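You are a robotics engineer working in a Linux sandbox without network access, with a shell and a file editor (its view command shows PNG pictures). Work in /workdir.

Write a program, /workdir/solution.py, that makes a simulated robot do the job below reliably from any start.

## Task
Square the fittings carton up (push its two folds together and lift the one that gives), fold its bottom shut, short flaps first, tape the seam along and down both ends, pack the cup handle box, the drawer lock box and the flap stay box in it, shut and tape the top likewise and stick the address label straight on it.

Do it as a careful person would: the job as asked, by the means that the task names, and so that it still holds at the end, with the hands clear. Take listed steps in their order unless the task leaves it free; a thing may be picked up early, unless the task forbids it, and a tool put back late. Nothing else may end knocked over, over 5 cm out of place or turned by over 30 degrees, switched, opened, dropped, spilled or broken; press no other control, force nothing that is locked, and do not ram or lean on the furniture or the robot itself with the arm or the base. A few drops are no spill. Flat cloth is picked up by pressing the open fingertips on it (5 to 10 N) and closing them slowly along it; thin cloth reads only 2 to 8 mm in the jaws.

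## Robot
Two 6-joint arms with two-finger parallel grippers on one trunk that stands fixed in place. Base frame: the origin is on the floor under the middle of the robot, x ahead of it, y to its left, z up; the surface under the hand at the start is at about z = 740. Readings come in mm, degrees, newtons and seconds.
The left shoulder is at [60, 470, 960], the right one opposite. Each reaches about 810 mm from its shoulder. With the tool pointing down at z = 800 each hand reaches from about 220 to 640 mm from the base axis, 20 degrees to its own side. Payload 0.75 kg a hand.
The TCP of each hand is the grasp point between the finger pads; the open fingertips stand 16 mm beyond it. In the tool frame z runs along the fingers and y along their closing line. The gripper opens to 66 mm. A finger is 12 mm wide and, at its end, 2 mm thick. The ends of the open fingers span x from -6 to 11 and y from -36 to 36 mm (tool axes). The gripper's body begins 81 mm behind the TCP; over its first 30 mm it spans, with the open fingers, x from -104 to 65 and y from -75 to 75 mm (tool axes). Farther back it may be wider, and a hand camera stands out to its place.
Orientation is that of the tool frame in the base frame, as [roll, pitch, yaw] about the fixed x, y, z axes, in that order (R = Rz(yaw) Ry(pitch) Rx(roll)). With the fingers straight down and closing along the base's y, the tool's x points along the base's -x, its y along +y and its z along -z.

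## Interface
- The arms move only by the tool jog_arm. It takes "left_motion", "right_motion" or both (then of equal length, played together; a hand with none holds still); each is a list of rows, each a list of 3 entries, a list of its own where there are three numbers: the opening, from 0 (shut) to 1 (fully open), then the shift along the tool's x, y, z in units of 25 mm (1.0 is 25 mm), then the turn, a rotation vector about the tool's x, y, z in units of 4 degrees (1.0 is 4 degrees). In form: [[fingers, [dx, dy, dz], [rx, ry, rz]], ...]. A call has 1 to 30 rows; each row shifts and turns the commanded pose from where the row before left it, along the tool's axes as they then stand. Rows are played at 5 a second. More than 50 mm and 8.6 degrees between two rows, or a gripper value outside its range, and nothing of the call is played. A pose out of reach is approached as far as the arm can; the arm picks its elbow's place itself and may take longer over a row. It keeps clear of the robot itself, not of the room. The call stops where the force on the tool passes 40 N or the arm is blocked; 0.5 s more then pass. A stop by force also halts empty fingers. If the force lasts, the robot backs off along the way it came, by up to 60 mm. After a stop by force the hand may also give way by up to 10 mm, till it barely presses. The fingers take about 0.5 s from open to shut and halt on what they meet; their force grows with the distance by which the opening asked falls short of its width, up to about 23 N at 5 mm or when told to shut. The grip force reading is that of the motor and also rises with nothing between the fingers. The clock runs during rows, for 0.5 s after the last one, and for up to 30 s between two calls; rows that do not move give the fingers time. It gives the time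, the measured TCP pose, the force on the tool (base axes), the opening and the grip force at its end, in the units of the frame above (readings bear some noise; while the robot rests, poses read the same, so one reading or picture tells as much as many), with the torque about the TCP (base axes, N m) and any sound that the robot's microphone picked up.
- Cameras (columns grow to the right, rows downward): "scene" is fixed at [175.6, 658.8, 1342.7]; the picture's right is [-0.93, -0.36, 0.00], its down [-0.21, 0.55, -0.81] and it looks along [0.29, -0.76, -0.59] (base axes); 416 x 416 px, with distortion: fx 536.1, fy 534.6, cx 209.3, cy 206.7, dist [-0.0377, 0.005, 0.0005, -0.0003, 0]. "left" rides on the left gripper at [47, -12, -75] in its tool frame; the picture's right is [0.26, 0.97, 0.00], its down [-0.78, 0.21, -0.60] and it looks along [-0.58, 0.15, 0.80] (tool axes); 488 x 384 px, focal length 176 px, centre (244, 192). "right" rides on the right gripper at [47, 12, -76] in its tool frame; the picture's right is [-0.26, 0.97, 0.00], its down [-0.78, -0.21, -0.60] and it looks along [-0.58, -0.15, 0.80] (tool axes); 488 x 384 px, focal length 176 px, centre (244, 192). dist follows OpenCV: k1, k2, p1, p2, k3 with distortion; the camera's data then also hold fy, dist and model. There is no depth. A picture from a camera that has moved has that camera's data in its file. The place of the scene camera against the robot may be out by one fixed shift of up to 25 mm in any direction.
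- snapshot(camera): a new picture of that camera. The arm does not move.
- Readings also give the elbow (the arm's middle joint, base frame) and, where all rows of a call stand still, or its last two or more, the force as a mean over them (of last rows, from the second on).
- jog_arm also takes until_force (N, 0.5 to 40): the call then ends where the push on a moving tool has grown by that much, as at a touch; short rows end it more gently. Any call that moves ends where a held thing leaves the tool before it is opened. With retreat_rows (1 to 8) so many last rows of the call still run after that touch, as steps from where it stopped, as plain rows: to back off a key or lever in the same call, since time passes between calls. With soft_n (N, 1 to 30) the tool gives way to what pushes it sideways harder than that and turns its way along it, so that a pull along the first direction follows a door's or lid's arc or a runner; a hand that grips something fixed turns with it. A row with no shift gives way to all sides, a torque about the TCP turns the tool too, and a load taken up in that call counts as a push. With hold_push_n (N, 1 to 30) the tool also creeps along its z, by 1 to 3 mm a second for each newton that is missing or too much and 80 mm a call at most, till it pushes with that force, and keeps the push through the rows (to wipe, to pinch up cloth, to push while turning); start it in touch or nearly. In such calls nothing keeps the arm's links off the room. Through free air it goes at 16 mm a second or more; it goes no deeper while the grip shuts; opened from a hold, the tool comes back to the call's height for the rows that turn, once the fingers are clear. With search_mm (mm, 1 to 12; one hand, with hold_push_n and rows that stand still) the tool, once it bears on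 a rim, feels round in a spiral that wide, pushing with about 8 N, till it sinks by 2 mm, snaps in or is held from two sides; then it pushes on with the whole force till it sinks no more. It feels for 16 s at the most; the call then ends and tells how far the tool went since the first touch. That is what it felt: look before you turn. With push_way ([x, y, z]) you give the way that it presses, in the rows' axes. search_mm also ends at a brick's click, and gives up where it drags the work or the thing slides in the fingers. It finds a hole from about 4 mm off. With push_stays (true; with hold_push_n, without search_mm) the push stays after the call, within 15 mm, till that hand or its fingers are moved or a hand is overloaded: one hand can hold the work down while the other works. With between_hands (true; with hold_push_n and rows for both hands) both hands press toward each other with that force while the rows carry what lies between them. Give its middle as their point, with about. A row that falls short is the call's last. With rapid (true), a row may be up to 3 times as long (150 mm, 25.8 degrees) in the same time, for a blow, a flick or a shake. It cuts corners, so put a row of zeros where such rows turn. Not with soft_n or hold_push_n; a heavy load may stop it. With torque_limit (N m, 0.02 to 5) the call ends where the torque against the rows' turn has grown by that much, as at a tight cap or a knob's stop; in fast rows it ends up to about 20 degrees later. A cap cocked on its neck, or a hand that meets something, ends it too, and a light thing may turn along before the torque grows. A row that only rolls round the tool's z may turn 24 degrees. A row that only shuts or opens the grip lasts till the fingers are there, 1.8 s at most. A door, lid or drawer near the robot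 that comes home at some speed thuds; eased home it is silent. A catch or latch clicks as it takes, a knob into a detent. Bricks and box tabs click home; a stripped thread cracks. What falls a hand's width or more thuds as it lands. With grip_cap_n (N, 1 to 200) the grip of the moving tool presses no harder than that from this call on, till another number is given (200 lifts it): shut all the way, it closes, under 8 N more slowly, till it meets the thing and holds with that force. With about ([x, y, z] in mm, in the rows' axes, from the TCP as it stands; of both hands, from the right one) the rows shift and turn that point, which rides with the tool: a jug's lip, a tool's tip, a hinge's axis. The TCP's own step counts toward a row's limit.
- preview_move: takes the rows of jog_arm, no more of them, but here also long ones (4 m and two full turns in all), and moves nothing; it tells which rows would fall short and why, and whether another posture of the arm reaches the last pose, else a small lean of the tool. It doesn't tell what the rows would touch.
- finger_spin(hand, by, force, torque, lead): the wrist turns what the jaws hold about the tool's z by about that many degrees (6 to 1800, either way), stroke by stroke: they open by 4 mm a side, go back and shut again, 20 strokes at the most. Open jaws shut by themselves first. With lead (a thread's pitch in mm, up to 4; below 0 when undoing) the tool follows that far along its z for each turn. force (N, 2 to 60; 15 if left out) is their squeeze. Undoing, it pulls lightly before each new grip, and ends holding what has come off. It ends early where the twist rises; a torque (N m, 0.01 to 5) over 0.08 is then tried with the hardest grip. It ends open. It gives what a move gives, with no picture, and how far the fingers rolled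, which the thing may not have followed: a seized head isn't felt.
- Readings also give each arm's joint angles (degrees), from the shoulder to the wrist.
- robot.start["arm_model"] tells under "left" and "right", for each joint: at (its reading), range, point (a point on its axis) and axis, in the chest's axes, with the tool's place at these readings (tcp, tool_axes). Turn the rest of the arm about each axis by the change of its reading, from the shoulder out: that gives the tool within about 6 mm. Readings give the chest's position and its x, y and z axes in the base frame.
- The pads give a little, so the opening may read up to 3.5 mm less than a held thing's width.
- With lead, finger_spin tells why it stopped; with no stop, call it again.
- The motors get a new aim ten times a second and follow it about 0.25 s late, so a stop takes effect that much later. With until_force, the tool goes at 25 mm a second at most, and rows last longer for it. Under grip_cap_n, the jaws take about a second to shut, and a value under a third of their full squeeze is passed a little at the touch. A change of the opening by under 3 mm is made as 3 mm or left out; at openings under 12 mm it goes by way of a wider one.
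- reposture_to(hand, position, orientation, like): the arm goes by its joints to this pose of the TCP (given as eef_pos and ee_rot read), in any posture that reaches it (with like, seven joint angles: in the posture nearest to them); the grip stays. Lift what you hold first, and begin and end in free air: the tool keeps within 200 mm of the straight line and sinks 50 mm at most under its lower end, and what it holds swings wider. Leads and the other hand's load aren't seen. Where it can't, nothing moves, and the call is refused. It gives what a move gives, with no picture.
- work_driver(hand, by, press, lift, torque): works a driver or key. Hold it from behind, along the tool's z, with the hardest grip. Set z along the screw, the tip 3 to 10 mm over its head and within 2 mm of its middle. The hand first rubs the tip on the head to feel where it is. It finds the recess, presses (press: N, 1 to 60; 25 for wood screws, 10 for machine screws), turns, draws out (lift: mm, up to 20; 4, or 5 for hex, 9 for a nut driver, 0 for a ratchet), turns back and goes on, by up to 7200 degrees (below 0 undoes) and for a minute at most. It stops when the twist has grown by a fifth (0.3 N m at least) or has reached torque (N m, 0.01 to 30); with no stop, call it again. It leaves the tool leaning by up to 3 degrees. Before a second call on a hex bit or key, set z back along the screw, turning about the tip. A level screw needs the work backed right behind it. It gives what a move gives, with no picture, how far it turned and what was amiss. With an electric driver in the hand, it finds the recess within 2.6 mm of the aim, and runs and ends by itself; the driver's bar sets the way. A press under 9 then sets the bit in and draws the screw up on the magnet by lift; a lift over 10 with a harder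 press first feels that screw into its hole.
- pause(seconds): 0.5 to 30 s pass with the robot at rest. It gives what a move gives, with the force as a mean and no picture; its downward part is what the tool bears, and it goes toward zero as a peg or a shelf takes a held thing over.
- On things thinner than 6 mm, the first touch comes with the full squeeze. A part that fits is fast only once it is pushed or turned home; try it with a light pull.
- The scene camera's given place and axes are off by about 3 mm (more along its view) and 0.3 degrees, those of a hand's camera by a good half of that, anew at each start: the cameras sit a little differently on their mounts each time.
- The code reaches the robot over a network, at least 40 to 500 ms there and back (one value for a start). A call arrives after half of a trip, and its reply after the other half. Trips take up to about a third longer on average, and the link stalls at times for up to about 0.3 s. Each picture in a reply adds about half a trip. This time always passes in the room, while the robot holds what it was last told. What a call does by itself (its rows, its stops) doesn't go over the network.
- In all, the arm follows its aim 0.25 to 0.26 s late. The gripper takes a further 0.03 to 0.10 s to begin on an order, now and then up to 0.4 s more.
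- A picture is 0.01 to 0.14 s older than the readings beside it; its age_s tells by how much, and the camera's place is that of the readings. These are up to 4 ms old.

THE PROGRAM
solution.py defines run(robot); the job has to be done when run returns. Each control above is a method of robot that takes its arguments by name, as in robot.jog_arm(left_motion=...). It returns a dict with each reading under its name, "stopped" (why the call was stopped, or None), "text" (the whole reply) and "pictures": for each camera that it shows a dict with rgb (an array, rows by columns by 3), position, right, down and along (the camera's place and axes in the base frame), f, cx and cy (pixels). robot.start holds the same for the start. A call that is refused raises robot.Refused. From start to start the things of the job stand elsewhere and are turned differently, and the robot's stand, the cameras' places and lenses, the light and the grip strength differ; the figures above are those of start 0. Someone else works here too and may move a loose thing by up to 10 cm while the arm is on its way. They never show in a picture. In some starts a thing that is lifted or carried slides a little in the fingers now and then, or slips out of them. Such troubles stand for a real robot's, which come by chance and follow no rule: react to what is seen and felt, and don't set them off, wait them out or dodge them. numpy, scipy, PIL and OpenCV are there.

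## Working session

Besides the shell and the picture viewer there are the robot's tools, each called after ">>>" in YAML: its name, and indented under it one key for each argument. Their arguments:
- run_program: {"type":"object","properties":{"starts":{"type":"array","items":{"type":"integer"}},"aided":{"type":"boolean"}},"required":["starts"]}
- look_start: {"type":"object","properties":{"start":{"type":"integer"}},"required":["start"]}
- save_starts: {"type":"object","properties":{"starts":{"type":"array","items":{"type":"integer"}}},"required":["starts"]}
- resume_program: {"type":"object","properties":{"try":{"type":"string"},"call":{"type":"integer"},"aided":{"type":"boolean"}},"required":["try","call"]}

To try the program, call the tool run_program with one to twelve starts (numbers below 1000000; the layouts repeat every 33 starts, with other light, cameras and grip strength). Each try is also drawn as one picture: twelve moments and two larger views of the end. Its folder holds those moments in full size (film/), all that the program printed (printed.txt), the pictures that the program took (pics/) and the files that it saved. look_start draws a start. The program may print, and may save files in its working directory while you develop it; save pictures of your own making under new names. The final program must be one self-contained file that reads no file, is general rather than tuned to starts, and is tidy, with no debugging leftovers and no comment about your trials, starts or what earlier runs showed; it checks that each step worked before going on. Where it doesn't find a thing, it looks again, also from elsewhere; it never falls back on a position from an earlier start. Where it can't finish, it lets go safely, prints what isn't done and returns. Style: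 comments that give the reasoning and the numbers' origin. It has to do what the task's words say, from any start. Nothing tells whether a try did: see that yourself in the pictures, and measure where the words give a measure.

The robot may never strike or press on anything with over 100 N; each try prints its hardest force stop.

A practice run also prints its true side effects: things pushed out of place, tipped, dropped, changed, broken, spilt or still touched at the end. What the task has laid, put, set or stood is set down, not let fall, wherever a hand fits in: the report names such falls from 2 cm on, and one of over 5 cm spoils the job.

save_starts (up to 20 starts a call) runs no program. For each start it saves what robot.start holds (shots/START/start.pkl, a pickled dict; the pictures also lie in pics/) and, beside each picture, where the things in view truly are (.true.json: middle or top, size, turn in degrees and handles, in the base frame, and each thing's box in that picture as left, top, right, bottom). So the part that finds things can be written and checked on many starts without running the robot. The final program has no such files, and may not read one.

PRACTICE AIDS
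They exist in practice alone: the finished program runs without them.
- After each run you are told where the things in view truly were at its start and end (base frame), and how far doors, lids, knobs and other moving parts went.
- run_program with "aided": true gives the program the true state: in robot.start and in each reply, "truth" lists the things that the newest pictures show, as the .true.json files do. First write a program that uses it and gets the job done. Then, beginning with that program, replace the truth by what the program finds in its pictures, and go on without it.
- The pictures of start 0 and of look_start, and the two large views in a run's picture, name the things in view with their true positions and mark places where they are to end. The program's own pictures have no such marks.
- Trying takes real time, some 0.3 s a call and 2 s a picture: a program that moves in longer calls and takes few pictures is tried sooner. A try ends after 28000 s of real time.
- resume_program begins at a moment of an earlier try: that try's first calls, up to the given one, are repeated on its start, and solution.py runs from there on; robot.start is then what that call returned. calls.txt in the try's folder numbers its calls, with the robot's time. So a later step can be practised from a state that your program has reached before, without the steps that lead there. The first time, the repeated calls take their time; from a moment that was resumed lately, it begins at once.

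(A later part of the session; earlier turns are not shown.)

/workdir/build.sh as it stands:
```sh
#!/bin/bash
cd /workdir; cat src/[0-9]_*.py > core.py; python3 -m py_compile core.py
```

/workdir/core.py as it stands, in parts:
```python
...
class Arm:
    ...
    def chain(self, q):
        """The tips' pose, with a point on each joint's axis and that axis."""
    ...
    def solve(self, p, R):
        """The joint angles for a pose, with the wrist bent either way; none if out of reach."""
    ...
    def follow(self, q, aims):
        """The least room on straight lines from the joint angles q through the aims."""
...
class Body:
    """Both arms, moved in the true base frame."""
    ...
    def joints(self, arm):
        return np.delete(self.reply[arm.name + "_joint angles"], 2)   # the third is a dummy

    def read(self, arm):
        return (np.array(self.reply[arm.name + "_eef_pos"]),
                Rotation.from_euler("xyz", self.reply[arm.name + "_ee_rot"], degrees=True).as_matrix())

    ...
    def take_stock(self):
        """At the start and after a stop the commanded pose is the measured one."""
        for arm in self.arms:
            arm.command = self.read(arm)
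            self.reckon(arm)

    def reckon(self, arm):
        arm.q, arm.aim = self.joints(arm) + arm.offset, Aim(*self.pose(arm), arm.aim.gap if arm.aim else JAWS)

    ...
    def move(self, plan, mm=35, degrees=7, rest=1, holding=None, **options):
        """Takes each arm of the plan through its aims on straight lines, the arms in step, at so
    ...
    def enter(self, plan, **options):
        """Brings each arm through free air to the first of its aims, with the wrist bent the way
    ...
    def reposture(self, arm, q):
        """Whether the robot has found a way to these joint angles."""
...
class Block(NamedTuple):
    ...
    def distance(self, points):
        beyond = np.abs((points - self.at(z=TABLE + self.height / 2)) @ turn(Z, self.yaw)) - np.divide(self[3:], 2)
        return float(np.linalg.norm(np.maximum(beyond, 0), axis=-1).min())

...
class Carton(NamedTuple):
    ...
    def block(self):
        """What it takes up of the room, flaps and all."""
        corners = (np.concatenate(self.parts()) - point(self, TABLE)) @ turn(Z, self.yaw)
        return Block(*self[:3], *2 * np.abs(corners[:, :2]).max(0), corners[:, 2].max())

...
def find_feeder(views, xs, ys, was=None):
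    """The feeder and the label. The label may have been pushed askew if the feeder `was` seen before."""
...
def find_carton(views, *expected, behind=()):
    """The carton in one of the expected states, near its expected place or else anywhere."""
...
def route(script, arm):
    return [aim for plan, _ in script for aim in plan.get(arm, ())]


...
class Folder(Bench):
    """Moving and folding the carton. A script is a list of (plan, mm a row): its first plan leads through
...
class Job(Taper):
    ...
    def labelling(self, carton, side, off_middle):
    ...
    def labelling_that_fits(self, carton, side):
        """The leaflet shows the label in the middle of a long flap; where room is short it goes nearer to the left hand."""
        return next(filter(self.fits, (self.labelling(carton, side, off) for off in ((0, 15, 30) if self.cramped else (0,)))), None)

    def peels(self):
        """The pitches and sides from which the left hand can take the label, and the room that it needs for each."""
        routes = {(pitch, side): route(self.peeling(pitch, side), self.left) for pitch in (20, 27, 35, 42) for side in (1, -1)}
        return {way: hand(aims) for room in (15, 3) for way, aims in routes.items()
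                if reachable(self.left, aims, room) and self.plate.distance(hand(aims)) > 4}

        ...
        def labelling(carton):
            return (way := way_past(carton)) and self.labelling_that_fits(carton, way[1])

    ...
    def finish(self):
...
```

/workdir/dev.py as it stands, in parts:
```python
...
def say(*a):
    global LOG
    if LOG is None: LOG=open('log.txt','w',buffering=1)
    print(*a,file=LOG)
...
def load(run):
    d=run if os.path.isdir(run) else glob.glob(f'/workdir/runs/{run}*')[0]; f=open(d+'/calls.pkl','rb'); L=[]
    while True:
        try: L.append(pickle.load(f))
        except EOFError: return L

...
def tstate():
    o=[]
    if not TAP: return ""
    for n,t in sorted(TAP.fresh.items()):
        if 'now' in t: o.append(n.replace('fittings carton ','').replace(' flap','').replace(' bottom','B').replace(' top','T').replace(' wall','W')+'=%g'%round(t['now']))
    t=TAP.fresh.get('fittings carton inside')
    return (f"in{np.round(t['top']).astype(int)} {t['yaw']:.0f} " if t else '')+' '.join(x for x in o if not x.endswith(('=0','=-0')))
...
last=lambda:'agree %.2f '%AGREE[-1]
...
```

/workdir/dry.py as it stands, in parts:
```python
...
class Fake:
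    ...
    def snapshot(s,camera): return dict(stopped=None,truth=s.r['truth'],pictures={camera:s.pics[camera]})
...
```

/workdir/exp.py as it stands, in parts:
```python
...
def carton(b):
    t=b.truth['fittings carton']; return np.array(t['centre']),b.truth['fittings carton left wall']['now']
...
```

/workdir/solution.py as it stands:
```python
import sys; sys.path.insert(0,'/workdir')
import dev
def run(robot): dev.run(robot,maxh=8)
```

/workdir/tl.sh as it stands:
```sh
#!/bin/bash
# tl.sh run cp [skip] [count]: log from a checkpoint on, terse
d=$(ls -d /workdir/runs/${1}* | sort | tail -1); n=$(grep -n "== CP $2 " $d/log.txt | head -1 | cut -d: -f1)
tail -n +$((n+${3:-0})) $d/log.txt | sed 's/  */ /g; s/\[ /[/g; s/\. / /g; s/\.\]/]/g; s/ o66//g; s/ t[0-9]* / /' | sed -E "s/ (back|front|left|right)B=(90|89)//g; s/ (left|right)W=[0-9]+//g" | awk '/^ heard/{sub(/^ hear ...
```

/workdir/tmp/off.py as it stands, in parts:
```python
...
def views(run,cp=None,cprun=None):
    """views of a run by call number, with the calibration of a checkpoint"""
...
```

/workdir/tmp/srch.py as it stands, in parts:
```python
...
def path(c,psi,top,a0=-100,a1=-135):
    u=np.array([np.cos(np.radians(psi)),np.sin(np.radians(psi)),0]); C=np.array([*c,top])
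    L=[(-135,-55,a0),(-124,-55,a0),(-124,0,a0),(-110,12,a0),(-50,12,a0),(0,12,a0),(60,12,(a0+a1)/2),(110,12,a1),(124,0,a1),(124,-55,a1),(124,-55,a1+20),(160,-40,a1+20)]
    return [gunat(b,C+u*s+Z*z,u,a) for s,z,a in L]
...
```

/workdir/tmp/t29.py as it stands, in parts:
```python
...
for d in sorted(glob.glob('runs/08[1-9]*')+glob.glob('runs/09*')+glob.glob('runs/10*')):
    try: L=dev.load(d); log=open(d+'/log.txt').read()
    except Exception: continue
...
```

View /workdir/tmp/a.jpg

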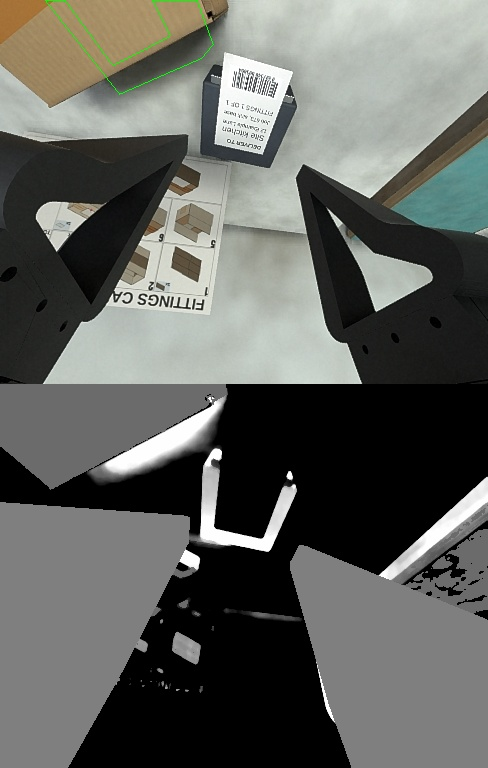

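```bash
cd /workdir && grep -v REFUSED runs/110_start184/log.txt | sed -n '/#792/,/CP 814/p' | cut -c1-150 | head -30; grep -c REFUSED runs/11*/log.txt runs/109*/log.txt | tr '\n' ' ' | sed 's/runs\///g; s/\/log.txt//g'; cat > tmp/s184.py <<'E'
import sys; sys.path.insert(0,'/workdir/tmp')
from off import *
job,V=views('110_start184',773); L=dev.load('110_start184'); r=[x for x in L if x[0]==792][0][3]
job.carton=find_carton([V[n] for n in sorted(V) if n>773][:2],*job.guesses)
f=job.feeder; job.feeder,job.label=find_feeder([V[783]],(f.x-110,f.x+110),(f.y-110,f.y+110),f)
b=job.body; b.reply=r; a=job.left
for arm in job.arms: b.reckon(arm)
print('q',a.q,'off',a.offset,'right',job.right.q,job.right.aim.p, a.LOW,a.HIGH)
print(list(job.peels()))
for side in (1,-1):
    s=job.labelling_that_fits(job.carton,side); print(side,bool(s))
    s=s or job.labelling(job.carton,side,0); aims=route(s,a)
    print(' straight',a.follow(a.q,aims))
    for up in (0,40,80,120):
        for q in a.solve(aims[0].p+Z*up,aims[0].R): print('  ',up,q,round(a.follow(q,aims),1))
E
python3 tmp/s184.py 2>&1 | grep -v "find_\|^ *\[" | cut -c1-220
```

```text
#792 t1644 l [431 220 980] e[-1  1 -1] F[ 0  0 -2] o0
== HITCH Hitch("the label can't be brought over the carton")
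#793 t1656 l [430 221 979] e[ 0 -2 -1] F[0 0 1] o25
#794 t1658 r [ 306 -451  996] e[-3  0 -2] F[1 0 1] o66
   left hand out of reach,  row 5 (row 5: joint 6 at its end (1 is at the shoulder); short by 13.0 mm and 1.0 degrees)
#796 t1661 l [ 398  238 1002] e[ 0  0 -1] F[1 0 1] o25
#797 t1663 r [ 307 -450 1061] e[-2 -1 -5] F[-1  0 -1] o66
#799 t1669 l [ 310  330 1000] e[-2  2 -3] F[ 0 -1  2] o66
#800 t1670 r [ 310 -450 1000] e[-3 -1 -3] F[0 0 1] o66
== CP 800  t1670
#801 t1675 l [270 -45 948] e[ -1   4 -10] F[-1  3  0] o66 | r [ 439 -214  948] e[-1 -1 -9] F[-5 -1  0] o66
   find_carton [ 354.9 -130.6  141.6   90.    88.    90.    90.     0.     1. ] agree 0.90 in[ 358 -126  748] -38 backB=90 backT=90 backW=92 frontT=90
== STEP address
#804 t1678 l [ 270  -45 1010] e[ -1   2 -10] F[ 0 -1 -2] o66
#805 t1680 r [ 439 -214 1010] e[-1 -1 -8] F[ 2  1 -1] o66
#806 t1685 l [ 310  330 1000] e[-1  2 -5] F[ 1 -1  0] o66 | r [ 310 -450 1000] e[-2  0 -4] F[ 2  0 -1] o66
#807 t1687 l [512 174 965] e[-1  1 -8] F[-3  2 -1] o66
   find_feeder [[ 570.   141.8  -29.3  118.   120.    75. ]
 [ 697.5  180.9 -146.3  114.    76.    75.5]] agree 0.74 true [562.0, 153.0, 777.0] -118.0 0
   label_seen 1.0 agree 0.74 true [251.0, 9.0, 31.0] -176.0 54
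== HITCH Hitch('the address label is out of reach')
#809 t1690 l [511 175 957] e[ 0 -1 -5] F[-1  1  0] o66
#810 t1692 r [ 308 -450  996] e[-2  0 -2] F[1 0 1] o66
#811 t1694 l [ 501  181 1020] e[-1  0 -9] F[ 0  0 -1] o66
#812 t1696 r [ 308 -450 1061] e[-1  0 -4] F[ 0  0 -2] o66
#813 t1699 l [ 310  330 1000] e[-2  0 -5] F[ 3 -2  1] o66
#814 t1700 r [ 310 -450 1000] e[-2 -1 -3] F[0 1 1] o66
== CP 814  t1700
110_start170:0 110_start175:0 110_start180:1 110_start183:0 110_start184:28 110_start185:0 110_start186:0 110_start187:0 110_start188:0 110_start189:0 109_start170:0 109_start174:0 109_start175:0 109_start176:0 109_start177:0 109_start178:0 109_start179:0 109_start180:0 109_start181:0 109_start182:0 q [  37.6   -7.6  134.    52.4   -9.6 -137.7] off [ 0.2 -0.2 -0.3  1.6  0.  -2.2] right [  4.5 -19.5 119.3   0.   81.4   4.5] [ 306.4 -450.5  996.1] [-175. -104.   26. -175. -105. -175.] [175.  70. 178. 175. 126. 175.]
1 True
 straight -inf
   0 [ 66.8  39.1  52.2 -22.1  54.4 -54.1] 22.7
   0 [ 66.8  39.1  52.2 157.9 -54.4 125.9] 16.4
   40 [ 66.8  39.7  43.5 -20.3  62.  -57.6] 17.8
   40 [ 66.8  39.7  43.5 159.7 -62.  122.4] 16.4
   80 [ 66.8  43.5  28.6 -18.8  72.4 -61.6] 2.9
   80 [ 66.8  43.5  28.6 161.2 -72.4 118.4] 2.9
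-1 True
 straight -inf
   0 [ 66.8  39.1  52.2 -22.1  54.4 125.9] 16.4
   0 [ 66.8  39.1  52.2 157.9 -54.4 -54.1] 18.8
   40 [ 66.8  39.7  43.5 -20.3  62.  122.4] 16.4
   40 [ 66.8  39.7  43.5 159.7 -62.  -57.6] 16.9
   80 [ 66.8  43.5  28.6 -18.8  72.4 118.4] 2.9
   80 [ 66.8  43.5  28.6 161.2 -72.4 -61.6] 2.9
```

```bash
cd /workdir && cat > tmp/rp.py <<'E'
import sys; sys.path.insert(0,'/workdir/tmp')
from off import *
import os
for d in sorted(glob.glob('/workdir/runs/109_*')+glob.glob('/workdir/runs/110_*')+glob.glob('/workdir/runs/107_*')):
    L=dev.load(d); last=None; out=[]
    for n,name,k,r in L:
        if name=='reposture_to' and k['hand']=='left' and last['left_opening']<3 and last['left_gripper_force']>5 and n>450: out.append(f"{np.delete(last['left_joint angles'],2).round().astype(int)}->{np.delete(r['left_joint angles'],2).round().astype(int)}")
        if 'left_eef_pos' in r: last=r
    print(d[-12:-9],d[-3:],*out[-2:])
E
python3 tmp/rp.py | tr -s ' ' | cut -c1-150; cat rs.sh; grep -B3 -A3 REFUSED runs/110_start180/log.txt | cut -c1-150
```

```text
107 147
107 163
107 170
107 173
107 174
107 175
109 170 [ 48 -2 134 19 -13 -100]->[ 66 40 44 -20 63 -52]
109 174
109 175
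109 176
109 177
109 178
109 179
109 180
109 181
109 182
110 170
110 175
110 180
110 183
110 184
110 185
110 186
110 187
110 188
110 189
#!/bin/bash
# rs.sh run call [extra args] : make solution.py resume
cd /workdir; ./build.sh; cat > solution.py <<F
import sys; sys.path.insert(0,'/workdir')
import dev
def run(robot): dev.run(robot,resume=('$1',$2),${3:-maxh=0})
F
#238 t418 r [ 319 -329 1040] e[ 0 -2 -2] F[ 2  0 -1] o66
#241 t425 l [302 -61 922] e[ -1   3 -11] F[-1  2  2] o66
   left hand out of reach,  row 4 (row 4: the arm would meet the robot's body; short by 23.0 mm and 0.0 degrees)
   REFUSED reposture_to it found no way there; nothing moved
#243 t428 l [301 -69 856] e[0 0 0] F[-1  2  2] o66 | r [ 319 -346  840] e[-1  0 -1] F[0 0 0] o66
== HITCH Hitch("row 4 (row 4: the arm would meet the robot's body; short by 23.0 mm and 0.0 degrees)")
#244 t429 l [301 -69 856] e[-2  5 11] F[ 1 -2 -3] o66
```

```bash
cd /workdir && cat > tmp/rp.py <<'E'
import sys; sys.path.insert(0,'/workdir/tmp')
from off import *
import os,re
for d in sorted(glob.glob('/workdir/runs/109_*')+glob.glob('/workdir/runs/110_*')+glob.glob('/workdir/runs/107_*')):
    L=dev.load(d); last=None; out=[]
    n0=[int(x) for x in re.findall(r'CP (\d+)[^=]*?(?:=[^=][^=]*?)*== STEP (?:label|address)',open(d+'/log.txt').read())]
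    if not n0: continue
    for n,name,k,r in L:
        if name=='reposture_to' and k['hand']=='left' and last['left_opening']<8 and n>n0[0]: out.append(f"{np.delete(last['left_joint angles'],2).round().astype(int)}->{np.delete(r['left_joint angles'],2).round().astype(int)}")
        if 'left_eef_pos' in r: last=r
    print(d[-12:-9],d[-3:],*out[-2:])
E
python3 tmp/rp.py | tr -s ' ' | cut -c1-150
cat > tmp/x3.py <<'E'
import core, dev, numpy as np
from core import *
def go(job):
    b=job.body; a=job.left; b.reply=b.robot.start
    b.take_stock(); say=dev.say; q0=a.q.copy(); say('q',q0)
    def tryq(q,tag):
        ok=b.reposture(a,np.array(q,float)); say(tag,np.round(q),ok,np.round(b.joints(a))); return ok
    tryq(q0,'same')
    tryq(q0+[0,0,-3,0,0,0],'q3')
    tryq(q0+[0,0,0,0,-8,0],'q5-')
    tryq(q0+[0,0,0,0,25,0],'q5+')
    tryq([66.8,39.7,43.5,-20.3,62.,-57.6],'goal')
E
./rs.sh 110_start184 773 "then=__import__('tmp.x3').x3.go"; sed -i "s/resume=('110_start184',773)/resume=('110_start184',773)/" solution.py; cat solution.py
```

```text
107 147
107 163
107 173
109 170 [ 48 -2 134 19 -13 -100]->[ 66 40 44 -20 63 -52]
109 174
109 176
109 177
109 178
109 179
109 181
109 182
110 170
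110 175
110 180
110 183
110 184
110 185
110 186
110 187
110 188
110 189
import sys; sys.path.insert(0,'/workdir')
import dev
def run(robot): dev.run(robot,resume=('110_start184',773),then=__import__('tmp.x3').x3.go)
```

>>> resume_program:
  try: "110_start184"
  call: 792
  aided: true

```text
start 184: the program ran to its end; ended at 1652 s after 5 calls; force stops 1, the hardest at 40 N; side effects: carton label is still touched; picture: runs/111_start184/film.png
truly, at the start (base frame, mm): cup handle box middle [286.0, 41.0, 761.0], turned 112.0 degrees; fittings carton inside top [385.0, -189.0, 818.0], turned -118.0 degrees; drawer lock box middle [401.0, 3.0, 760.0], turned -12.0 degrees; flap stay box middle [524.0, 20.0, 757.0], turned -176.0 degrees; address label middle [539.0, 165.0, 815.0], turned -118.0 degrees; fittings carton back wall middle [353.0, -342.0, 751.0], turned to 178.0 degrees (shut 90.0, open 0.0); fittings carton back top flap middle [431.0, -384.0, 751.0], turned to 0.0 degrees (shut 90.0, open 0.0); fittings carton right wall middle [336.0, -373.0, 744.0], turned to 2.0 degrees (shut 90.0, open 0.0); fittings carton back bottom flap middle [275.0, -300.0, 751.0], turned to 0.0 degrees (shut 90.0, open 0.0); fittings carton right top flap middle [411.0, -413.0, 744.0], turned to -0.0 degrees (shut 90.0, open 0.0); fittings carton right bottom flap middle [262.0, -332.0, 744.0], turned to -0.0 degrees (shut 90.0, open 0.0); fittings carton left wall middle [441.0, -179.0, 748.0], turned to 2.0 degrees (shut 90.0, open 0.0); fittings carton front top flap middle [503.0, -252.0, 742.0], turned to 0.0 degrees (shut 90.0, open 0.0); fittings carton left top flap middle [516.0, -220.0, 748.0], turned to 0.0 degrees (shut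 90.0, open 0.0); fittings carton front bottom flap middle [346.0, -168.0, 742.0], turned to 0.0 degrees (shut 90.0, open 0.0); fittings carton left bottom flap middle [366.0, -139.0, 748.0], turned to 0.0 degrees (shut 90.0, open 0.0)
truly, at the end (base frame, mm): cup handle box middle [362.0, -123.0, 805.0], turned -126.0 degrees; fittings carton inside top [358.0, -126.0, 748.0], turned -38.0 degrees; drawer lock box middle [391.0, -128.0, 766.0], turned -127.0 degrees; flap stay box middle [350.0, -96.0, 764.0], turned -127.0 degrees; address label middle [399.0, -115.0, 972.0], turned -128.0 degrees; fittings carton front top flap middle [382.0, -96.0, 843.0], turned to 90.1 degrees (shut 90.0, open 0.0); fittings carton back top flap middle [339.0, -160.0, 843.0], turned to 90.2 degrees (shut 90.0, open 0.0); fittings carton right top flap middle [418.0, -174.0, 838.0], turned to 92.2 degrees (shut 90.0, open 0.0); fittings carton left wall middle [272.0, -59.0, 792.0], turned to 87.6 degrees (shut 90.0, open 0.0); fittings carton back wall middle [316.0, -190.0, 792.0], turned to 92.4 degrees (shut 90.0, open 0.0); fittings carton right wall middle [449.0, -197.0, 792.0], turned to 87.6 degrees (shut 90.0, open 0.0); fittings carton front bottom flap middle [382.0, -96.0, 742.0], turned to 90.0 degrees (shut 90.0, open 0.0); fittings carton left bottom flap middle [303.0, -82.0, 745.0], turned to 89.7 degrees (shut 90.0, open 0.0); fittings carton back bottom flap middle [339.0, -160.0, 742.0], turned to 90.0 degrees (shut 90.0, open 0.0); red tape gun middle [502.0, -602.0, 769.0], turned 18.0 degrees; label feeder middle [562.0, 153.0, 777.0], turned -118.0 degrees
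truly, parts that move: fittings carton back wall turns from 90 (shut) to 0 (open) degrees: 178 at the start, 45 to 178 on the way, 92.4 at the end; fittings carton back top flap turns from 90 (shut) to 0 (open) degrees: 0 at the start, -1.4 to 90.4 on the way, 90.2 at the end; fittings carton right wall turns from 90 (shut) to 0 (open) degrees: 2 at the start, 2 to 135 on the way, 87.6 at the end; fittings carton back bottom flap turns from 90 (shut) to 0 (open) degrees: 0 at the start, -0.1 to 90.4 on the way, 90 at the end; fittings carton right top flap turns from 90 (shut) to 0 (open) degrees: -0 at the start, -0.2 to 163.5 on the way, 92.2 at the end; fittings carton right bottom flap turns from 90 (shut) to 0 (open) degrees: -0 at the start, -0 to 172 on the way, 89.7 at the end; fittings carton left wall turns from 90 (shut) to 0 (open) degrees: 2 at the start, 2 to 135 on the way, 87.6 at the end; fittings carton front top flap turns from 90 (shut) to 0 (open) degrees: 0 at the start, 0 to 90.4 on the way, 90.1 at the end
```

```bash
cd /workdir && cut -c1-200 runs/111_start184/log.txt; python3 - <<'E'
import sys; sys.path.insert(0,'/workdir/tmp')
from off import *
for n,name,k,r in dev.load('111_start184'):
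    print(n,name,k.get('like') and np.round(k['like']),r['left_joint angles'],r['clock'],r['left_eef_pos'],r['left_wrist_force'],(r.get('stopped') or '')[:60])
E
```

```text
q [  37.6   -7.6  134.    52.4   -9.6 -137.7]
same [  38.   -8.  134.   52.  -10. -138.] True [  37.   -7.  134.   50.  -10. -135.]
q3 [  38.   -8.  131.   52.  -10. -138.] True [  37.   -7.  132.   49.  -10. -133.]
q5- [  38.   -8.  134.   52.  -18. -138.] True [  37.   -7.  135.   50.  -18. -135.]
q5+ [  38.   -8.  134.   52.   15. -138.] True [  38.   -7.  135.   50.   16. -136.]
goal [ 67.  40.  44. -20.  62. -58.] True [ 67.  40.  45. -22.  62. -56.]
773 start None [37.4, -7.4, 0.0, 134.3, 50.8, -9.6, -135.5] 1643.8 [417.6, 228.8, 983.7] [0.9, -0.9, -1.3] 
774 reposture_to [  37.   -7.    0.  134.   51.  -10. -136.] [37.4, -7.4, 0.0, 134.4, 50.0, -9.6, -134.9] 1644.9 [417.1, 228.5, 983.4] [0.7, -0.4, 0.1] 
775 reposture_to [  37.   -7.    0.  131.   51.  -10. -136.] [37.4, -7.3, 0.0, 132.0, 48.8, -9.7, -133.4] 1646.0 [426.5, 221.8, 1000.6] [-2.0, 0.5, 0.5] 
776 reposture_to [  37.   -7.    0.  134.   51.  -18. -136.] [37.4, -7.3, 0.0, 134.8, 50.1, -17.5, -135.1] 1647.2 [432.4, 242.9, 997.2] [0.7, -0.8, 1.6] 
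777 reposture_to [  37.   -7.    0.  134.   51.   15. -136.] [37.5, -7.3, 0.0, 134.8, 50.3, 15.6, -135.5] 1649.0 [344.8, 199.6, 937.8] [-1.7, 0.4, -0.1] 
778 reposture_to [ 67.  40.   0.  44. -22.  62. -55.] [66.6, 40.4, 0.0, 44.9, -21.7, 61.6, -55.5] 1651.9 [376.9, -97.6, 1019.2] [-2.5, 7.1, -1.3] 
```

```bash
cd /workdir && cat >> tmp/s184.py <<'E'
print('----')
peels=job.peels()
way=next((way for way, swept in peels.items() if job.carton.block().distance(swept) > 8 and job.labelling_that_fits(job.carton, way[1])), None); print(list(peels),way)
s=job.labelling_that_fits(job.carton,way[1])
Body.reposture=lambda s,arm,q:print('rp',arm.name,q.round(),arm.chain(q)[0].round())
Body.rise=lambda *a:None
try: b.enter({arm: route(s, arm) for arm in job.arms})
except Hitch as h: print(h)
E
python3 tmp/s184.py 2>&1 | sed -n '/----/,$p' | cut -c1-200
```

```text
----
[(20, 1), (20, -1), (27, 1), (27, -1)] (20, 1)
rp left [ 67.  40.  43. -20.  62. -58.] [ 380. -108. 1023.]
rp left [ 63.  34.  55. -11.  53. -68.] [ 384.  -95. 1018.]
rp left [ 59.  28.  66.  -2.  44. -78.] [ 388.  -76. 1016.]
rp left [ 56.  22.  77.   7.  35. -88.] [ 395.  -50. 1017.]
rp left [ 52.  16.  89.  16.  26. -98.] [ 404.  -16. 1017.]
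rp left [  49.   10.  100.   25.   17. -108.] [ 415.   27. 1016.]
rp left [ 67.  40.  43. -20.  62. -58.] [ 380. -108. 1023.]
the left arm finds no way to [ 380. -108.  983.]
```

```bash
cd /workdir && cat > tmp/x3.py <<'E'
import core, dev, numpy as np
from core import *
def go(job):
    b=job.body; a=job.left; b.reply=b.robot.start
    b.take_stock(); say=dev.say; q0=a.q.copy(); say('q',q0)
    G=np.array([66.8,39.7,43.5,-20.3,62.,-57.6])
    def tryq(q,tag):
        ok=b.reposture(a,np.array(q,float)); say(tag,np.round(q),ok,np.round(b.joints(a)),round(b.reply['clock'],1))
        if ok and tag!='back': tryq(q0,'back')
        return ok
    tryq(G,'goal')
    for s in (0.5,0.375,0.25,0.125,0.06): tryq(q0+(G-q0)*s,s)
    for k in range(6):
        q=q0.copy(); q[k]+=0.375*(G-q0)[k]; tryq(q,f'j{k}')
E
./rs.sh 110_start184 773 "then=__import__('tmp.x3').x3.go"
```

```text
(no output)
```

>>> resume_program:
  try: "110_start184"
  call: 792

```text
start 184: the program ran to its end; ended at 1673 s after 22 calls; force stops 0; side effects: carton label is still touched; picture: runs/112_start184/film.png
truly, at the start (base frame, mm): cup handle box middle [286.0, 41.0, 761.0], turned 112.0 degrees; fittings carton inside top [385.0, -189.0, 818.0], turned -118.0 degrees; drawer lock box middle [401.0, 3.0, 760.0], turned -12.0 degrees; flap stay box middle [524.0, 20.0, 757.0], turned -176.0 degrees; address label middle [539.0, 165.0, 815.0], turned -118.0 degrees; fittings carton back wall middle [353.0, -342.0, 751.0], turned to 178.0 degrees (shut 90.0, open 0.0); fittings carton back top flap middle [431.0, -384.0, 751.0], turned to 0.0 degrees (shut 90.0, open 0.0); fittings carton right wall middle [336.0, -373.0, 744.0], turned to 2.0 degrees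 (shut 90.0, open 0.0); fittings carton back bottom flap middle [275.0, -300.0, 751.0], turned to 0.0 degrees (shut 90.0, open 0.0); fittings carton right top flap middle [411.0, -413.0, 744.0], turned to -0.0 degrees (shut 90.0, open 0.0); fittings carton right bottom flap middle [262.0, -332.0, 744.0], turned to -0.0 degrees (shut 90.0, open 0.0); fittings carton left wall middle [441.0, -179.0, 748.0], turned to 2.0 degrees (shut 90.0, open 0.0); fittings carton front top flap middle [503.0, -252.0, 742.0], turned to 0.0 degrees (shut 90.0, open 0.0); fittings carton left top flap middle [516.0, -220.0, 748.0], turned to 0.0 degrees (shut 90.0, open 0.0); fittings carton front bottom flap middle [346.0, -168.0, 742.0], turned to 0.0 degrees (shut 90.0, open 0.0); fittings carton left bottom flap middle [366.0, -139.0, 748.0], turned to 0.0 degrees (shut 90.0, open 0.0)
truly, at the end (base frame, mm): fittings carton middle [405.0, -65.0, 792.0], turned -38.0 degrees; address label middle [455.0, 213.0, 939.0], turned -118.0 degrees; label feeder middle [562.0, 153.0, 777.0], turned -118.0 degrees; fittings carton back top flap middle [339.0, -160.0, 843.0], turned to 90.2 degrees (shut 90.0, open 0.0); fittings carton back wall middle [316.0, -190.0, 792.0], turned to 92.4 degrees (shut 90.0, open 0.0); fittings carton right top flap middle [418.0, -174.0, 838.0], turned to 92.2 degrees (shut 90.0, open 0.0); red tape gun middle [502.0, -602.0, 769.0], turned 18.0 degrees; fittings carton front top flap middle [382.0, -96.0, 843.0], turned to 90.1 degrees (shut 90.0, open 0.0); fittings carton right wall middle [449.0, -197.0, 792.0], turned to 87.6 degrees (shut 90.0, open 0.0)
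truly, parts that move: fittings carton back wall turns from 90 (shut) to 0 (open) degrees: 178 at the start, 92.4 to 178 on the way, 92.4 at the end; fittings carton back top flap turns from 90 (shut) to 0 (open) degrees: 0 at the start, 0 to 90.2 on the way, 90.2 at the end; fittings carton right wall turns from 90 (shut) to 0 (open) degrees: 2 at the start, 2 to 87.6 on the way, 87.6 at the end; fittings carton back bottom flap turns from 90 (shut) to 0 (open) degrees: 0 at the start, 0 to 0 on the way, 0 at the end; fittings carton right top flap turns from 90 (shut) to 0 (open) degrees: -0 at the start, -0 to 92.2 on the way, 92.2 at the end; fittings carton right bottom flap turns from 90 (shut) to 0 (open) degrees: -0 at the start, -0 to -0 on the way, -0 at the end; fittings carton left wall turns from 90 (shut) to 0 (open) degrees: 2 at the start, 2 to 2 on the way, 2 at the end; fittings carton front top flap turns from 90 (shut) to 0 (open) degrees: 0 at the start, 0 to 90.1 on the way, 90.1 at the end
```

```bash
cd /workdir && grep -v REFUSED runs/112_start184/log.txt | tr -s ' ' | cut -c1-200
```

```text
q [ 37.6 -7.6 134. 52.4 -9.6 -137.7]
goal [ 67. 40. 44. -20. 62. -58.] False [ 37. -7. 134. 51. -10. -136.] 1643.8
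0.5 [ 52. 16. 89. 16. 26. -98.] False [ 37. -7. 134. 51. -10. -136.] 1643.8
0.375 [ 49. 10. 100. 25. 17. -108.] True [ 48. 11. 101. 23. 18. -105.] 1646.2
back [ 38. -8. 134. 52. -10. -138.] False [ 48. 11. 101. 23. 18. -105.] 1646.2
0.25 [ 45. 4. 111. 34. 8. -118.] True [ 45. 5. 112. 32. 8. -115.] 1647.9
back [ 38. -8. 134. 52. -10. -138.] True [ 37. -7. 135. 51. -9. -136.] 1649.5
0.125 [ 41. -2. 123. 43. -1. -128.] True [ 41. -1. 124. 45. -1. -129.] 1650.8
back [ 38. -8. 134. 52. -10. -138.] True [ 38. -7. 134. 51. -10. -136.] 1652.1
0.06 [ 39. -5. 129. 48. -5. -133.] True [ 39. -4. 129. 46. -5. -130.] 1653.3
back [ 38. -8. 134. 52. -10. -138.] True [ 37. -7. 135. 50. -10. -135.] 1654.5
j0 [ 49. -8. 134. 52. -10. -138.] True [ 48. -7. 135. 51. -10. -136.] 1655.8
back [ 38. -8. 134. 52. -10. -138.] True [ 38. -7. 135. 50. -10. -135.] 1657.1
j1 [ 38. 10. 134. 52. -10. -138.] True [ 37. 11. 135. 51. -9. -135.] 1658.6
back [ 38. -8. 134. 52. -10. -138.] True [ 37. -7. 135. 52. -9. -137.] 1660.0
j2 [ 38. -8. 100. 52. -10. -138.] True [ 38. -7. 101. 53. -10. -138.] 1661.8
back [ 38. -8. 134. 52. -10. -138.] True [ 37. -7. 134. 50. -10. -135.] 1663.5
j3 [ 38. -8. 134. 25. -10. -138.] True [ 37. -7. 135. 25. -9. -136.] 1665.2
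back [ 38. -8. 134. 52. -10. -138.] True [ 37. -7. 135. 51. -10. -136.] 1666.8
j4 [ 38. -8. 134. 52. 17. -138.] True [ 37. -7. 135. 49. 17. -133.] 1668.4
back [ 38. -8. 134. 52. -10. -138.] True [ 38. -7. 135. 53. -9. -138.] 1670.0
j5 [ 38. -8. 134. 52. -10. -108.] True [ 37. -7. 135. 52. -10. -107.] 1671.5
back [ 38. -8. 134. 52. -10. -138.] True [ 38. -7. 135. 54. -10. -139.] 1672.9
```

```bash
cd /workdir && W=165 ./tl.sh 110_start180 176 0 24; echo; W=165 ./tl.sh 110_start184 107 0 24; echo;  W=165 ./tl.sh 110_start186 263 0 16
```

```text
== CP 176 t313
#177 l [303 -105 914] e[2 -1 1] F[3 -5 -1] | r [303 -345 914] e[3 2 0] F[0 2 -2]
 find_carton [309.4 -224.9 93.8 1.3 0 0 0 1 0 ] agree 0.99 in[258 -153 818] -86 backW=178
== STEP square
#180 l [296 -24 868] e[1 -1 1] F[2 -3 -2] | r [323 -424 868] e[3 2 1] F[-1 0 0]
#181 l [296 -24 772] e[0 0 0] F[-1 2 2] | r [323 -424 772] e[-1 3 0] F[-2 0 1]
 still_there 1.0 agree 0.96 [-2.2 -3.9 -1.6]
#184 l [296 -24 756] e[1 0 1] F[-1 2 2] | r [323 -424 756] e[3 -1 1] F[-2 0 2]
#185 l [296 -24 755] e[1 0 0] F[-1 2 1] | r [323 -424 755] e[3 -2 1] F[-2 0 2]
#186 l [296 -24 754] e[1 0 2] F[0 2 1] | r [323 -424 754] e[4 -2 2] F[-1 0 2]
#187 l [296 -24 752] e[0 0 1] F[-2 2 2] | r [323 -424 752] e[4 -2 2] F[-1 0 1]
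#188 l [296 -24 750] e[1 0 1] F[-1 3 2] | r [323 -424 750] e[5 -2 1] F[-1 1 2]
#189 l [296 -24 749] e[1 -1 1] F[-2 2 2] | r [323 -424 749] e[5 -2 2] F[-2 0 2]
#190 l [296 -24 748] e[1 -1 2] F[0 2 2] | r [323 -424 748] e[6 -2 2] F[-1 1 1]
#191 l [296 -24 746] e[0 0 1] F[-1 1 2] | r [323 -424 746] e[6 -2 1] F[-1 0 1]
#192 l [296 -24 744] e[1 -1 2] F[-1 3 4] | r [323 -424 744] e[6 -2 2] F[-1 0 2]
#193 l [296 -24 743] e[1 -1 4] F[-2 5 6] | r [323 -424 743] e[7 -3 3] F[-4 -3 10]
#194 l [296 -24 756] e[1 -3 3] F[1 -2 -2] | r [323 -424 756] e[7 -1 2] F[2 -1 -4]
#195 l [296 -24 749] e[1 -1 2] F[-1 1 0] | r [323 -424 749] e[4 0 2] F[-1 1 2]
#196 l [298 -48 748] e[2 5 1] F[-6 20 14] | r [321 -401 748] e[4 -11 0] F[3 -12 7]
 STOP stopped in row 12 (right hand): the force on the tool passed its limit at 40 N (the readings are from after th
#197 l [302 -43 749] e[0 0 0] F[-1 4 3] | r [327 -403 803] e[0 0 0] F[-1 -3 1]
== HITCH Hitch('stopped in row 12 (right hand): the force on the tool passed its limit at 40 N (the readings are from after the stop); the commanded pose is now the 
#198 l [302 -43 749] e[0 0 0] F[-1 4 3]

== CP 107 t207
#108 l [335 -105 914] e[-1 2 -4] F[1 -2 -2] | r [335 -345 914] e[0 -3 -3] F[-2 1 0]
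 find_carton [334.4 -221.1 89.6 2.6 0 0 0 1 0 ] agree 0.99 in[293 -142 818] -89 backW=178
== STEP square
#111 l [336 -20 868] e[1 0 -1] F[3 -2 -1] | r [333 -421 868] e[-3 1 -3] F[-1 1 0]
#112 l [336 -20 772] e[-1 3 -2] F[-2 2 1] | r [333 -421 772] e[-1 0 -2] F[1 -1 1]
 still_there 1.0 agree 0.95 [-0.3 -3.2 0.7]
#115 l [336 -20 756] e[1 -1 0] F[-2 2 2] | r [333 -421 756] e[-1 1 0] F[-1 0 2]
#116 l [336 -20 755] e[1 -1 1] F[-1 1 2] | r [333 -421 755] e[-1 1 0] F[-1 0 1]
#117 l [336 -20 754] e[1 -1 1] F[-1 1 2] | r [333 -421 754] e[-1 1 0] F[-1 0 1]
#118 l [336 -20 752] e[1 -1 1] F[-2 1 2] | r [333 -421 752] e[-1 1 1] F[-1 1 2]
#119 l [336 -20 750] e[1 0 1] F[-2 1 2] | r [333 -421 750] e[0 1 1] F[-1 0 2]
#120 l [336 -20 749] e[1 0 0] F[-2 2 2] | r [333 -421 749] e[0 0 0] F[-1 0 1]
#121 l [336 -20 748] e[2 0 1] F[-3 3 3] | r [333 -421 748] e[0 0 1] F[-1 0 1]
#122 l [336 -20 746] e[2 -1 3] F[-3 4 6] | r [333 -421 746] e[0 0 1] F[-2 1 2]
#123 l [336 -20 746] e[2 -1 3] F[-2 4 4] | r [333 -421 744] e[1 0 2] F[-4 0 7]
#124 l [336 -20 758] e[2 -1 1] F[2 -2 -4] | r [333 -421 756] e[3 1 1] F[2 -1 -2]
#125 l [336 -20 751] e[2 0 0] F[-1 1 1] | r [333 -421 749] e[-1 1 0] F[-2 0 1]
#126 l [336 -44 750] e[2 3 1] F[-4 10 8] | r [333 -397 748] e[2 -11 -2] F[2 -9 5]
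 STOP stopped in row 14 (right hand): the force on the tool passed its limit at 40 N (the readings are from after th
#127 l [343 -38 752] e[0 0 0] F[-1 3 3] | r [340 -389 819] e[0 0 0] F[-1 -4 1]
== HITCH Hitch('stopped in row 14 (right hand): the force on the tool passed its limit at 40 N (the readings are from after the stop); the commanded pose is now the 
#128 l [343 -38 752] e[0 0 0] F[-1 3 3]
#129 r [340 -389 819] e[1 -1 0] F[0 -3 -1]

== CP 263 t424
#264 l [265 -53 1074] e[-1 1 2] F[0 4 0] | r [434 -222 1074] e[1 0 0] F[-3 -1 0]
 find_carton [306.4 -90 122.1 98.5 88 57.7 66.6 0 0 ] agree 0.96 in[299 -81 911] -57 backB=47 backW=90 frontB=46 leftB=87 rightB=87 rightT=1
== STEP tape
#267 l [318 44 986] e[0 1 0] F[0 0 2] o30 | r [295 -224 986] e[0 -1 -1] F[3 1 0] o30
 STOP stopped in row 6 (left hand): the force on the tool passed its limit at 43 N (the readings are from after the 
#268 l [328 30 915] e[0 0 0] F[0 0 3] o30 | r [295 -228 859] e[0 0 0] F[1 -1 -2] o30
== HITCH Hitch('stopped in row 6 (left hand): the force on the tool passed its limit at 43 N (the readings are from after the stop); the commanded pose is now the me
#269 l [328 30 915] e[0 2 -1] F[0 -1 0] o55
#270 r [295 -228 859] e[0 2 2] F[2 1 -1] o55
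#271 l [328 66 964] e[0 1 2] F[3 -2 -1] o55
#272 r [293 -259 913] e[-1 2 6] F[0 1 -3] o55
#273 l [328 66 1010] e[0 0 2] F[2 0 -2] o55
#274 l [310 330 1000] e[0 -1 2] F[-2 0 -1]
#275 r [293 -259 1010] e[-1 -1 4] F[-1 0 -2] o55
#276 r [310 -450 1000] e[0 2 2] F[-2 0 -2]
```

```bash
cd /workdir && cat > tmp/x3.py <<'E'
import core, dev, numpy as np
from core import *
def go(job):
    # step through squaring station by station
    P=Folder.perform
    def perform(s,script,**o):
        for plan,mm in script[:2]:
            for k in range(len(plan[s.left])):
                try: s.move({a:aims[k] for a,aims in plan.items()},mm,5)
                finally:
                    s.body.robot.snapshot(camera='right'); s.body.robot.snapshot(camera='scene'); dev.say('   ',dev.tstate())
        raise SystemExit
    Folder.perform=perform
    job.finish()
E
./rs.sh 110_start184 107 "maxh=0,then=__import__('tmp.x3').x3.go"; grep -h "STOP stopped" runs/10[2-9]_*/log.txt runs/110*/log.txt | cut -c1-70 | sort | uniq -c | sort -rn | grep -v "held thing" | head; grep -A3 "#127" runs/110_start184/log.txt | head -1; grep find_carton runs/110_start184/log.txt | sed -n 5,6p | cut -c1-170;  grep find_carton runs/110_start180/log.txt | sed -n 5,6p | cut -c1-170
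```

```text
      2    STOP stopped in row 12 (right hand): the force on the tool passed i
      1    STOP stopped in row 6 (left hand): the force on the tool passed its
      1    STOP stopped in row 4 (right hand): the force on the tool passed it
      1    STOP stopped in row 14 (right hand): the force on the tool passed i
#127 t236 l [343 -38 752] e[0 0 0] F[-1  3  3] o66 | r [ 340 -389  819] e[0 0 0] F[-1 -4  1] o66
   find_carton [ 338.7 -211.3   88.9    4.9    0.     0.     0.     1.     0. ] agree 0.99 in[ 299 -133  818] -90 backW=176 leftW=4 rightW=4
   find_carton [ 348.9 -121.6   88.8    4.     0.     0.     0.     1.     0. ] agree 0.99 in[307 -45 819] -90 backW=177 leftW=3 rightW=3
   find_carton [ 312.2 -220.5   93.6    0.8    0.     0.     0.     1.     0. ] agree 0.99 in[ 261 -147  818] -86 backW=178 leftW=2 rightW=2
   find_carton [ 311.9 -210.9   93.7   83.3    0.     0.     0.     1.     0. ] agree 0.98 in[ 266 -200  818] -86 backW=98 frontT=1 leftW=82 rightW=82
```

>>> resume_program:
  try: "110_start184"
  call: 107
  aided: true

```text
start 184: the program ran to its end; ended at 260 s after 46 calls; force stops 0; side effects: fittings carton right is still touched; fittings carton left is still touched; picture: runs/113_start184/film.png
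truly, at the start (base frame, mm): cup handle box middle [286.0, 41.0, 761.0], turned 112.0 degrees; fittings carton inside top [385.0, -189.0, 818.0], turned -118.0 degrees; drawer lock box middle [401.0, 3.0, 760.0], turned -12.0 degrees; flap stay box middle [524.0, 20.0, 757.0], turned -176.0 degrees; address label middle [539.0, 165.0, 815.0], turned -118.0 degrees; fittings carton back wall middle [353.0, -342.0, 751.0], turned to 178.0 degrees (shut 90.0, open 0.0); fittings carton back top flap middle [431.0, -384.0, 751.0], turned to 0.0 degrees (shut 90.0, open 0.0); fittings carton right wall middle [336.0, -373.0, 744.0], turned to 2.0 degrees (shut 90.0, open 0.0); fittings carton back bottom flap middle [275.0, -300.0, 751.0], turned to 0.0 degrees (shut 90.0, open 0.0); fittings carton right top flap middle [411.0, -413.0, 744.0], turned to -0.0 degrees (shut 90.0, open 0.0); fittings carton right bottom flap middle [262.0, -332.0, 744.0], turned to -0.0 degrees (shut 90.0, open 0.0); fittings carton left wall middle [441.0, -179.0, 748.0], turned to 2.0 degrees (shut 90.0, open 0.0); fittings carton front top flap middle [503.0, -252.0, 742.0], turned to 0.0 degrees (shut 90.0, open 0.0); fittings carton left top flap middle [516.0, -220.0, 748.0], turned to 0.0 degrees (shut 90.0, open 0.0); fittings carton front bottom flap middle [346.0, -168.0, 742.0], turned to 0.0 degrees (shut 90.0, open 0.0); fittings carton left bottom flap middle [366.0, -139.0, 748.0], turned to 0.0 degrees (shut 90.0, open 0.0)
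truly, at the end (base frame, mm): fittings carton middle [346.0, -155.0, 742.0], turned -90.0 degrees; cup handle box middle [261.0, 232.0, 761.0], turned 90.0 degrees; fittings carton inside top [302.0, -155.0, 818.0], turned -90.0 degrees; address label middle [539.0, 165.0, 815.0], turned -118.0 degrees; fittings carton left wall middle [346.0, -29.0, 817.0], turned to 100.8 degrees (shut 90.0, open 0.0); fittings carton right wall middle [346.0, -252.0, 818.0], turned to 100.8 degrees (shut 90.0, open 0.0); fittings carton left bottom flap middle [261.0, -29.0, 817.0], turned to 0.0 degrees (shut 90.0, open 0.0); fittings carton left top flap middle [431.0, -29.0, 817.0], turned to 0.0 degrees (shut 90.0, open 0.0); fittings carton right bottom flap middle [261.0, -252.0, 817.0], turned to -0.0 degrees (shut 90.0, open 0.0); fittings carton back wall middle [346.0, -126.0, 893.0], turned to 79.2 degrees (shut 90.0, open 0.0); fittings carton right top flap middle [431.0, -252.0, 817.0], turned to -0.0 degrees (shut 90.0, open 0.0); fittings carton back bottom flap middle [257.0, -126.0, 893.0], turned to 0.0 degrees (shut 90.0, open 0.0); fittings carton back top flap middle [435.0, -126.0, 893.0], turned to 0.0 degrees (shut 90.0, open 0.0); fittings carton front bottom flap middle [257.0, -155.0, 742.0], turned to 0.1 degrees (shut 90.0, open 0.0); fittings carton front top flap middle [435.0, -155.0, 742.0], turned to 0.1 degrees (shut 90.0, open 0.0); label feeder middle [562.0, 153.0, 777.0], turned -118.0 degrees
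truly, parts that move: fittings carton back wall turns from 90 (shut) to 0 (open) degrees: 178 at the start, 79.2 to 178 on the way, 79.2 at the end; fittings carton back top flap turns from 90 (shut) to 0 (open) degrees: 0 at the start, 0 to 0 on the way, 0 at the end; fittings carton right wall turns from 90 (shut) to 0 (open) degrees: 2 at the start, 2 to 100.8 on the way, 100.8 at the end; fittings carton back bottom flap turns from 90 (shut) to 0 (open) degrees: 0 at the start, 0 to 0 on the way, 0 at the end; fittings carton right top flap turns from 90 (shut) to 0 (open) degrees: -0 at the start, -0 to -0 on the way, -0 at the end; fittings carton right bottom flap turns from 90 (shut) to 0 (open) degrees: -0 at the start, -0 to -0 on the way, -0 at the end; fittings carton left wall turns from 90 (shut) to 0 (open) degrees: 2 at the start, 2 to 100.8 on the way, 100.8 at the end; fittings carton front top flap turns from 90 (shut) to 0 (open) degrees: 0 at the start, 0 to 0.1 on the way, 0.1 at the end
```

```bash
cd /workdir && tail -22 runs/113_start184/log.txt | tr -s ' ' | cut -c1-170; ls runs/113_start184/my | tr '\n' ' '
```

```text
#124 t229 l [336 -19 744] e[ 1 -2 4] F[-3 5 7] o66 | r [ 333 -420 743] e[2 0 3] F[-4 -2 13] o66
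#125 t230 l [336 -19 758] e[ 1 -2 0] F[ 2 -2 -3] o66 | r [ 333 -420 756] e[3 0 0] F[ 2 0 -3] o66
#126 t232 l [336 -19 751] e[0 0 0] F[-1 1 2] o66 | r [ 333 -420 749] e[0 0 1] F[-1 0 2] o66
#127 t234 l [336 -43 750] e[5 5 2] F[-5 13 9] o66 | r [ 333 -396 748] e[ 2 -9 -1] F[ 2 -11 5] o66
 in[ 296 -140 818] -90 backW=178 leftW=2 rightW=2
#130 t237 l [336 -43 750] e[7 5 2] F[-4 15 9] o66 | r [ 333 -384 771] e[ 7 -20 -1] F[ 2 -16 -2] o66
 in[ 298 -136 824] -90 backW=178 leftW=2 rightW=2
#133 t240 l [336 -43 750] e[8 6 2] F[-5 16 13] o66 | r [ 333 -377 796] e[ 8 -23 -2] F[ 1 -18 -1] o66
 in[ 299 -130 831] -90 backW=178 leftW=2 rightW=2
#136 t243 l [336 -43 750] e[10 7 2] F[-4 17 11] o66 | r [ 333 -366 820] e[ 6 -17 0] F[ 2 -13 3] o66
 in[ 300 -140 818] -90 backW=150 leftW=31 rightW=31
#139 t246 l [336 -43 750] e[11 7 2] F[-4 14 10] o66 | r [ 333 -356 841] e[ 4 -13 0] F[ -1 -10 2] o66
 in[ 301 -141 818] -90 backW=139 leftW=41 rightW=41
#142 t249 l [336 -43 750] e[11 6 2] F[-2 8 5] o66 | r [ 333 -347 860] e[ 3 -6 0] F[ 0 -3 -1] o66
 in[ 302 -142 819] -90 backW=130 leftW=50 rightW=50
#145 t252 l [336 -43 750] e[9 4 1] F[-1 5 4] o66 | r [ 334 -307 886] e[ 2 -7 -1] F[ 0 -3 -1] o66
 in[ 302 -148 818] -90 backW=110 leftW=70 rightW=70
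#148 t255 l [336 -43 750] e[6 3 1] F[-1 4 2] o66 | r [ 334 -268 895] e[ 4 -6 1] F[ 1 -1 -1] o66
 in[ 302 -152 819] -90 backW=93 leftW=87 rightW=87
#151 t259 l [336 -43 750] e[5 2 0] F[-1 4 2] o66 | r [ 334 -237 894] e[ 3 -4 -1] F[-2 -2 2] o66
 in[ 302 -154 818] -90 backW=79 leftW=101 rightW=101
== stopped
109_left.png 110_right.png 113_left.png 114_right.png 128_right.png 129_scene.png 131_right.png 132_scene.png 134_right.png 135_scene.png 137_right.png 138_scene.png 140_right.png 141_scene.png 143_right.png 144_scene.png 146_right.png 147_scene.png 149_right.png 150_scene.png 152_right.png 153_scene.png ov_110_find_carton.jpg ov_114_still_there.jpg 
```

```bash
cd /workdir && grep -B7 "HITCH.*isn't in the jaws" runs/110_start185/log.txt | tr -s ' ' | cut -c1-170; echo; grep -B22 "HITCH.*nothing under" runs/110_start186/log.txt | tr -s ' ' | cut -c1-130 | sed -n '1,9p;21,23p'; echo; for s in 180 186 170; do grep -B3 -A14 "HITCH.*carton has been" runs/110_start$s/log.txt | grep "still_there\|find_carton" | tr -s ' ' | cut -c1-150; done; W=150 ./tl.sh 110_start170 228 0 70 | grep "find_carton\|STEP"
```

```text
#403 t753 l [304 241 877] e[1 1 5] F[-2 1 0] o66
#404 t754 l [304 241 827] e[2 0 5] F[0 0 1] o66
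 find_box [303.1 229. 91.2 100. 55. 42. ] agree 0.96 green true [300.0, 229.0, 761.0] 90.0 0
#406 t756 l [303 241 789] e[0 1 1] F[ 0 -2 1] o66
#407 t757 l [303 241 789] e[0 1 1] F[0 0 1] o66
#408 t759 l [303 241 757] e[ 0 1 -1] F[0 0 1] o66
#409 t761 l [303 241 757] e[-1 1 -1] F[0 0 1] o0
== HITCH Hitch("the cup handle box isn't in the jaws")

 find_box [346.4 226.2 91. 90. 45. 35. ] agree 0.96 red true [343.0, 228.0, 757.0] 90.0 0
#62 t102 l [473 -17 915] e[ 0 -1 -1] F[-3 3 0] o65
 find_box [522.4 -76.7 -18.4 100. 55. 42. ] agree 0.92 green true [518.0, -74.0, 761.0] 162.0 0
#64 t104 l [ 473 -17 1010] e[-1 -1 -2] F[-3 4 -2] o65
#65 t105 r [ 432 -482 1010] e[1 0 0] F[0 0 0] o66
#66 t108 l [ 310 330 1000] e[-1 1 1] F[ 2 -2 0] o65 | r [ 310 -450 1000] e[-1 -1 1] F[3 1 2] o66
#67 t111 r [530 -79 872] e[-2 -1 1] F[-4 -4 0] o0
#68 t113 r [530 -79 807] e[ 0 -2 1] F[0 0 2] o0
#69 t114 r [530 -79 791] e[ 1 -1 0] F[1 0 2] o0
#81 t126 r [530 -79 772] e[ 0 -1 -1] F[-1 1 2] o0
#82 t127 r [530 -79 770] e[ 0 -1 -1] F[ 1 -1 1] o0
== HITCH Hitch('there is nothing under the fingertips')

 still_there 0.0 agree 0.89 [ 2.2 9.7 -9.3]
 find_carton [303.3 -16.9 97.1 90. 0. 0. 0. 0. 1. ] agree 0.92 in[302 -12 748] -82 backB=90 backT=-1 backW=93 leftB=90 leftT=1 leftW=87 rightB=90 righ
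 find_carton [302.3 -19.3 97.4 90. 0. 0. 0. 0. 1. ] agree 0.92 in[302 -12 748] -82 backB=90 backT=-1 backW=93 frontB=90 leftB=90 leftT=1 leftW=87 righ
 still_there 0.0 agree 0.96 [-8.5 -2.4 4.8]
 find_carton [304.1 -15.5 89.3 90. 0. 0. 0. 0. 1. ] agree 0.92 in[302 -14 748] -90 backB=90 backW=93 leftB=90 leftW=87 rightB=90 rightT=1 rightW=87
 find_carton [302.4 -17.6 92.7 90. 0. 0. 0. 0. 1. ] agree 0.91 in[302 -14 748] -90 backB=90 backW=93 frontB=90 leftB=90 leftW=87 rightT=1 rightW=87
 still_there 0.0 agree 0.81 [-0.3 -7. -0.4]
 find_carton [ 280.9 -123.3 92.3 90. 88. 0. 0. 0. 1. ] agree 0.90 in[ 290 -121 748] -87 backB=90 backW=92 leftB=90 leftT=90 leftW=88 rightB=90 rightT=
 find_carton [314.5 -200.8 91.2 91.2 0 0 0 0 0 ] agree 0.97 in[325 -196 911] -88 backW=92 frontB=-1 frontT=2
== STEP fold_short_flaps
 find_carton [293.6 -84.6 97.8 109.1 0 0 0 0 0 ] agree 0.97 in[302 -61 911] -82 backW=108
== STEP true_up
 find_carton [284.6 -167.2 98.7 104 0 0 0 0 0 ] agree 0.97 in[294 -150 911] -81 backW=104 frontT=1
== STEP fold_short_flaps
 find_carton [290.3 -69.2 90.4 108.7 0 0 0 0 0 ] agree 0.97 in[301 -46 911] -89 backW=108 frontT=1
== STEP true_up
 find_carton [314.5 -108.2 94.1 102.7 0 0 0 0 0 ] agree 0.98 in[323 -97 911] -85 backT=1 backW=100 frontB=1
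== STEP fold_short_flaps
 find_carton [290.7 -68.4 97.8 102.6 0 0 0 0 0 ] agree 0.97 in[297 -53 911] -82 backW=102 frontT=1
== STEP fold_short_flaps
```

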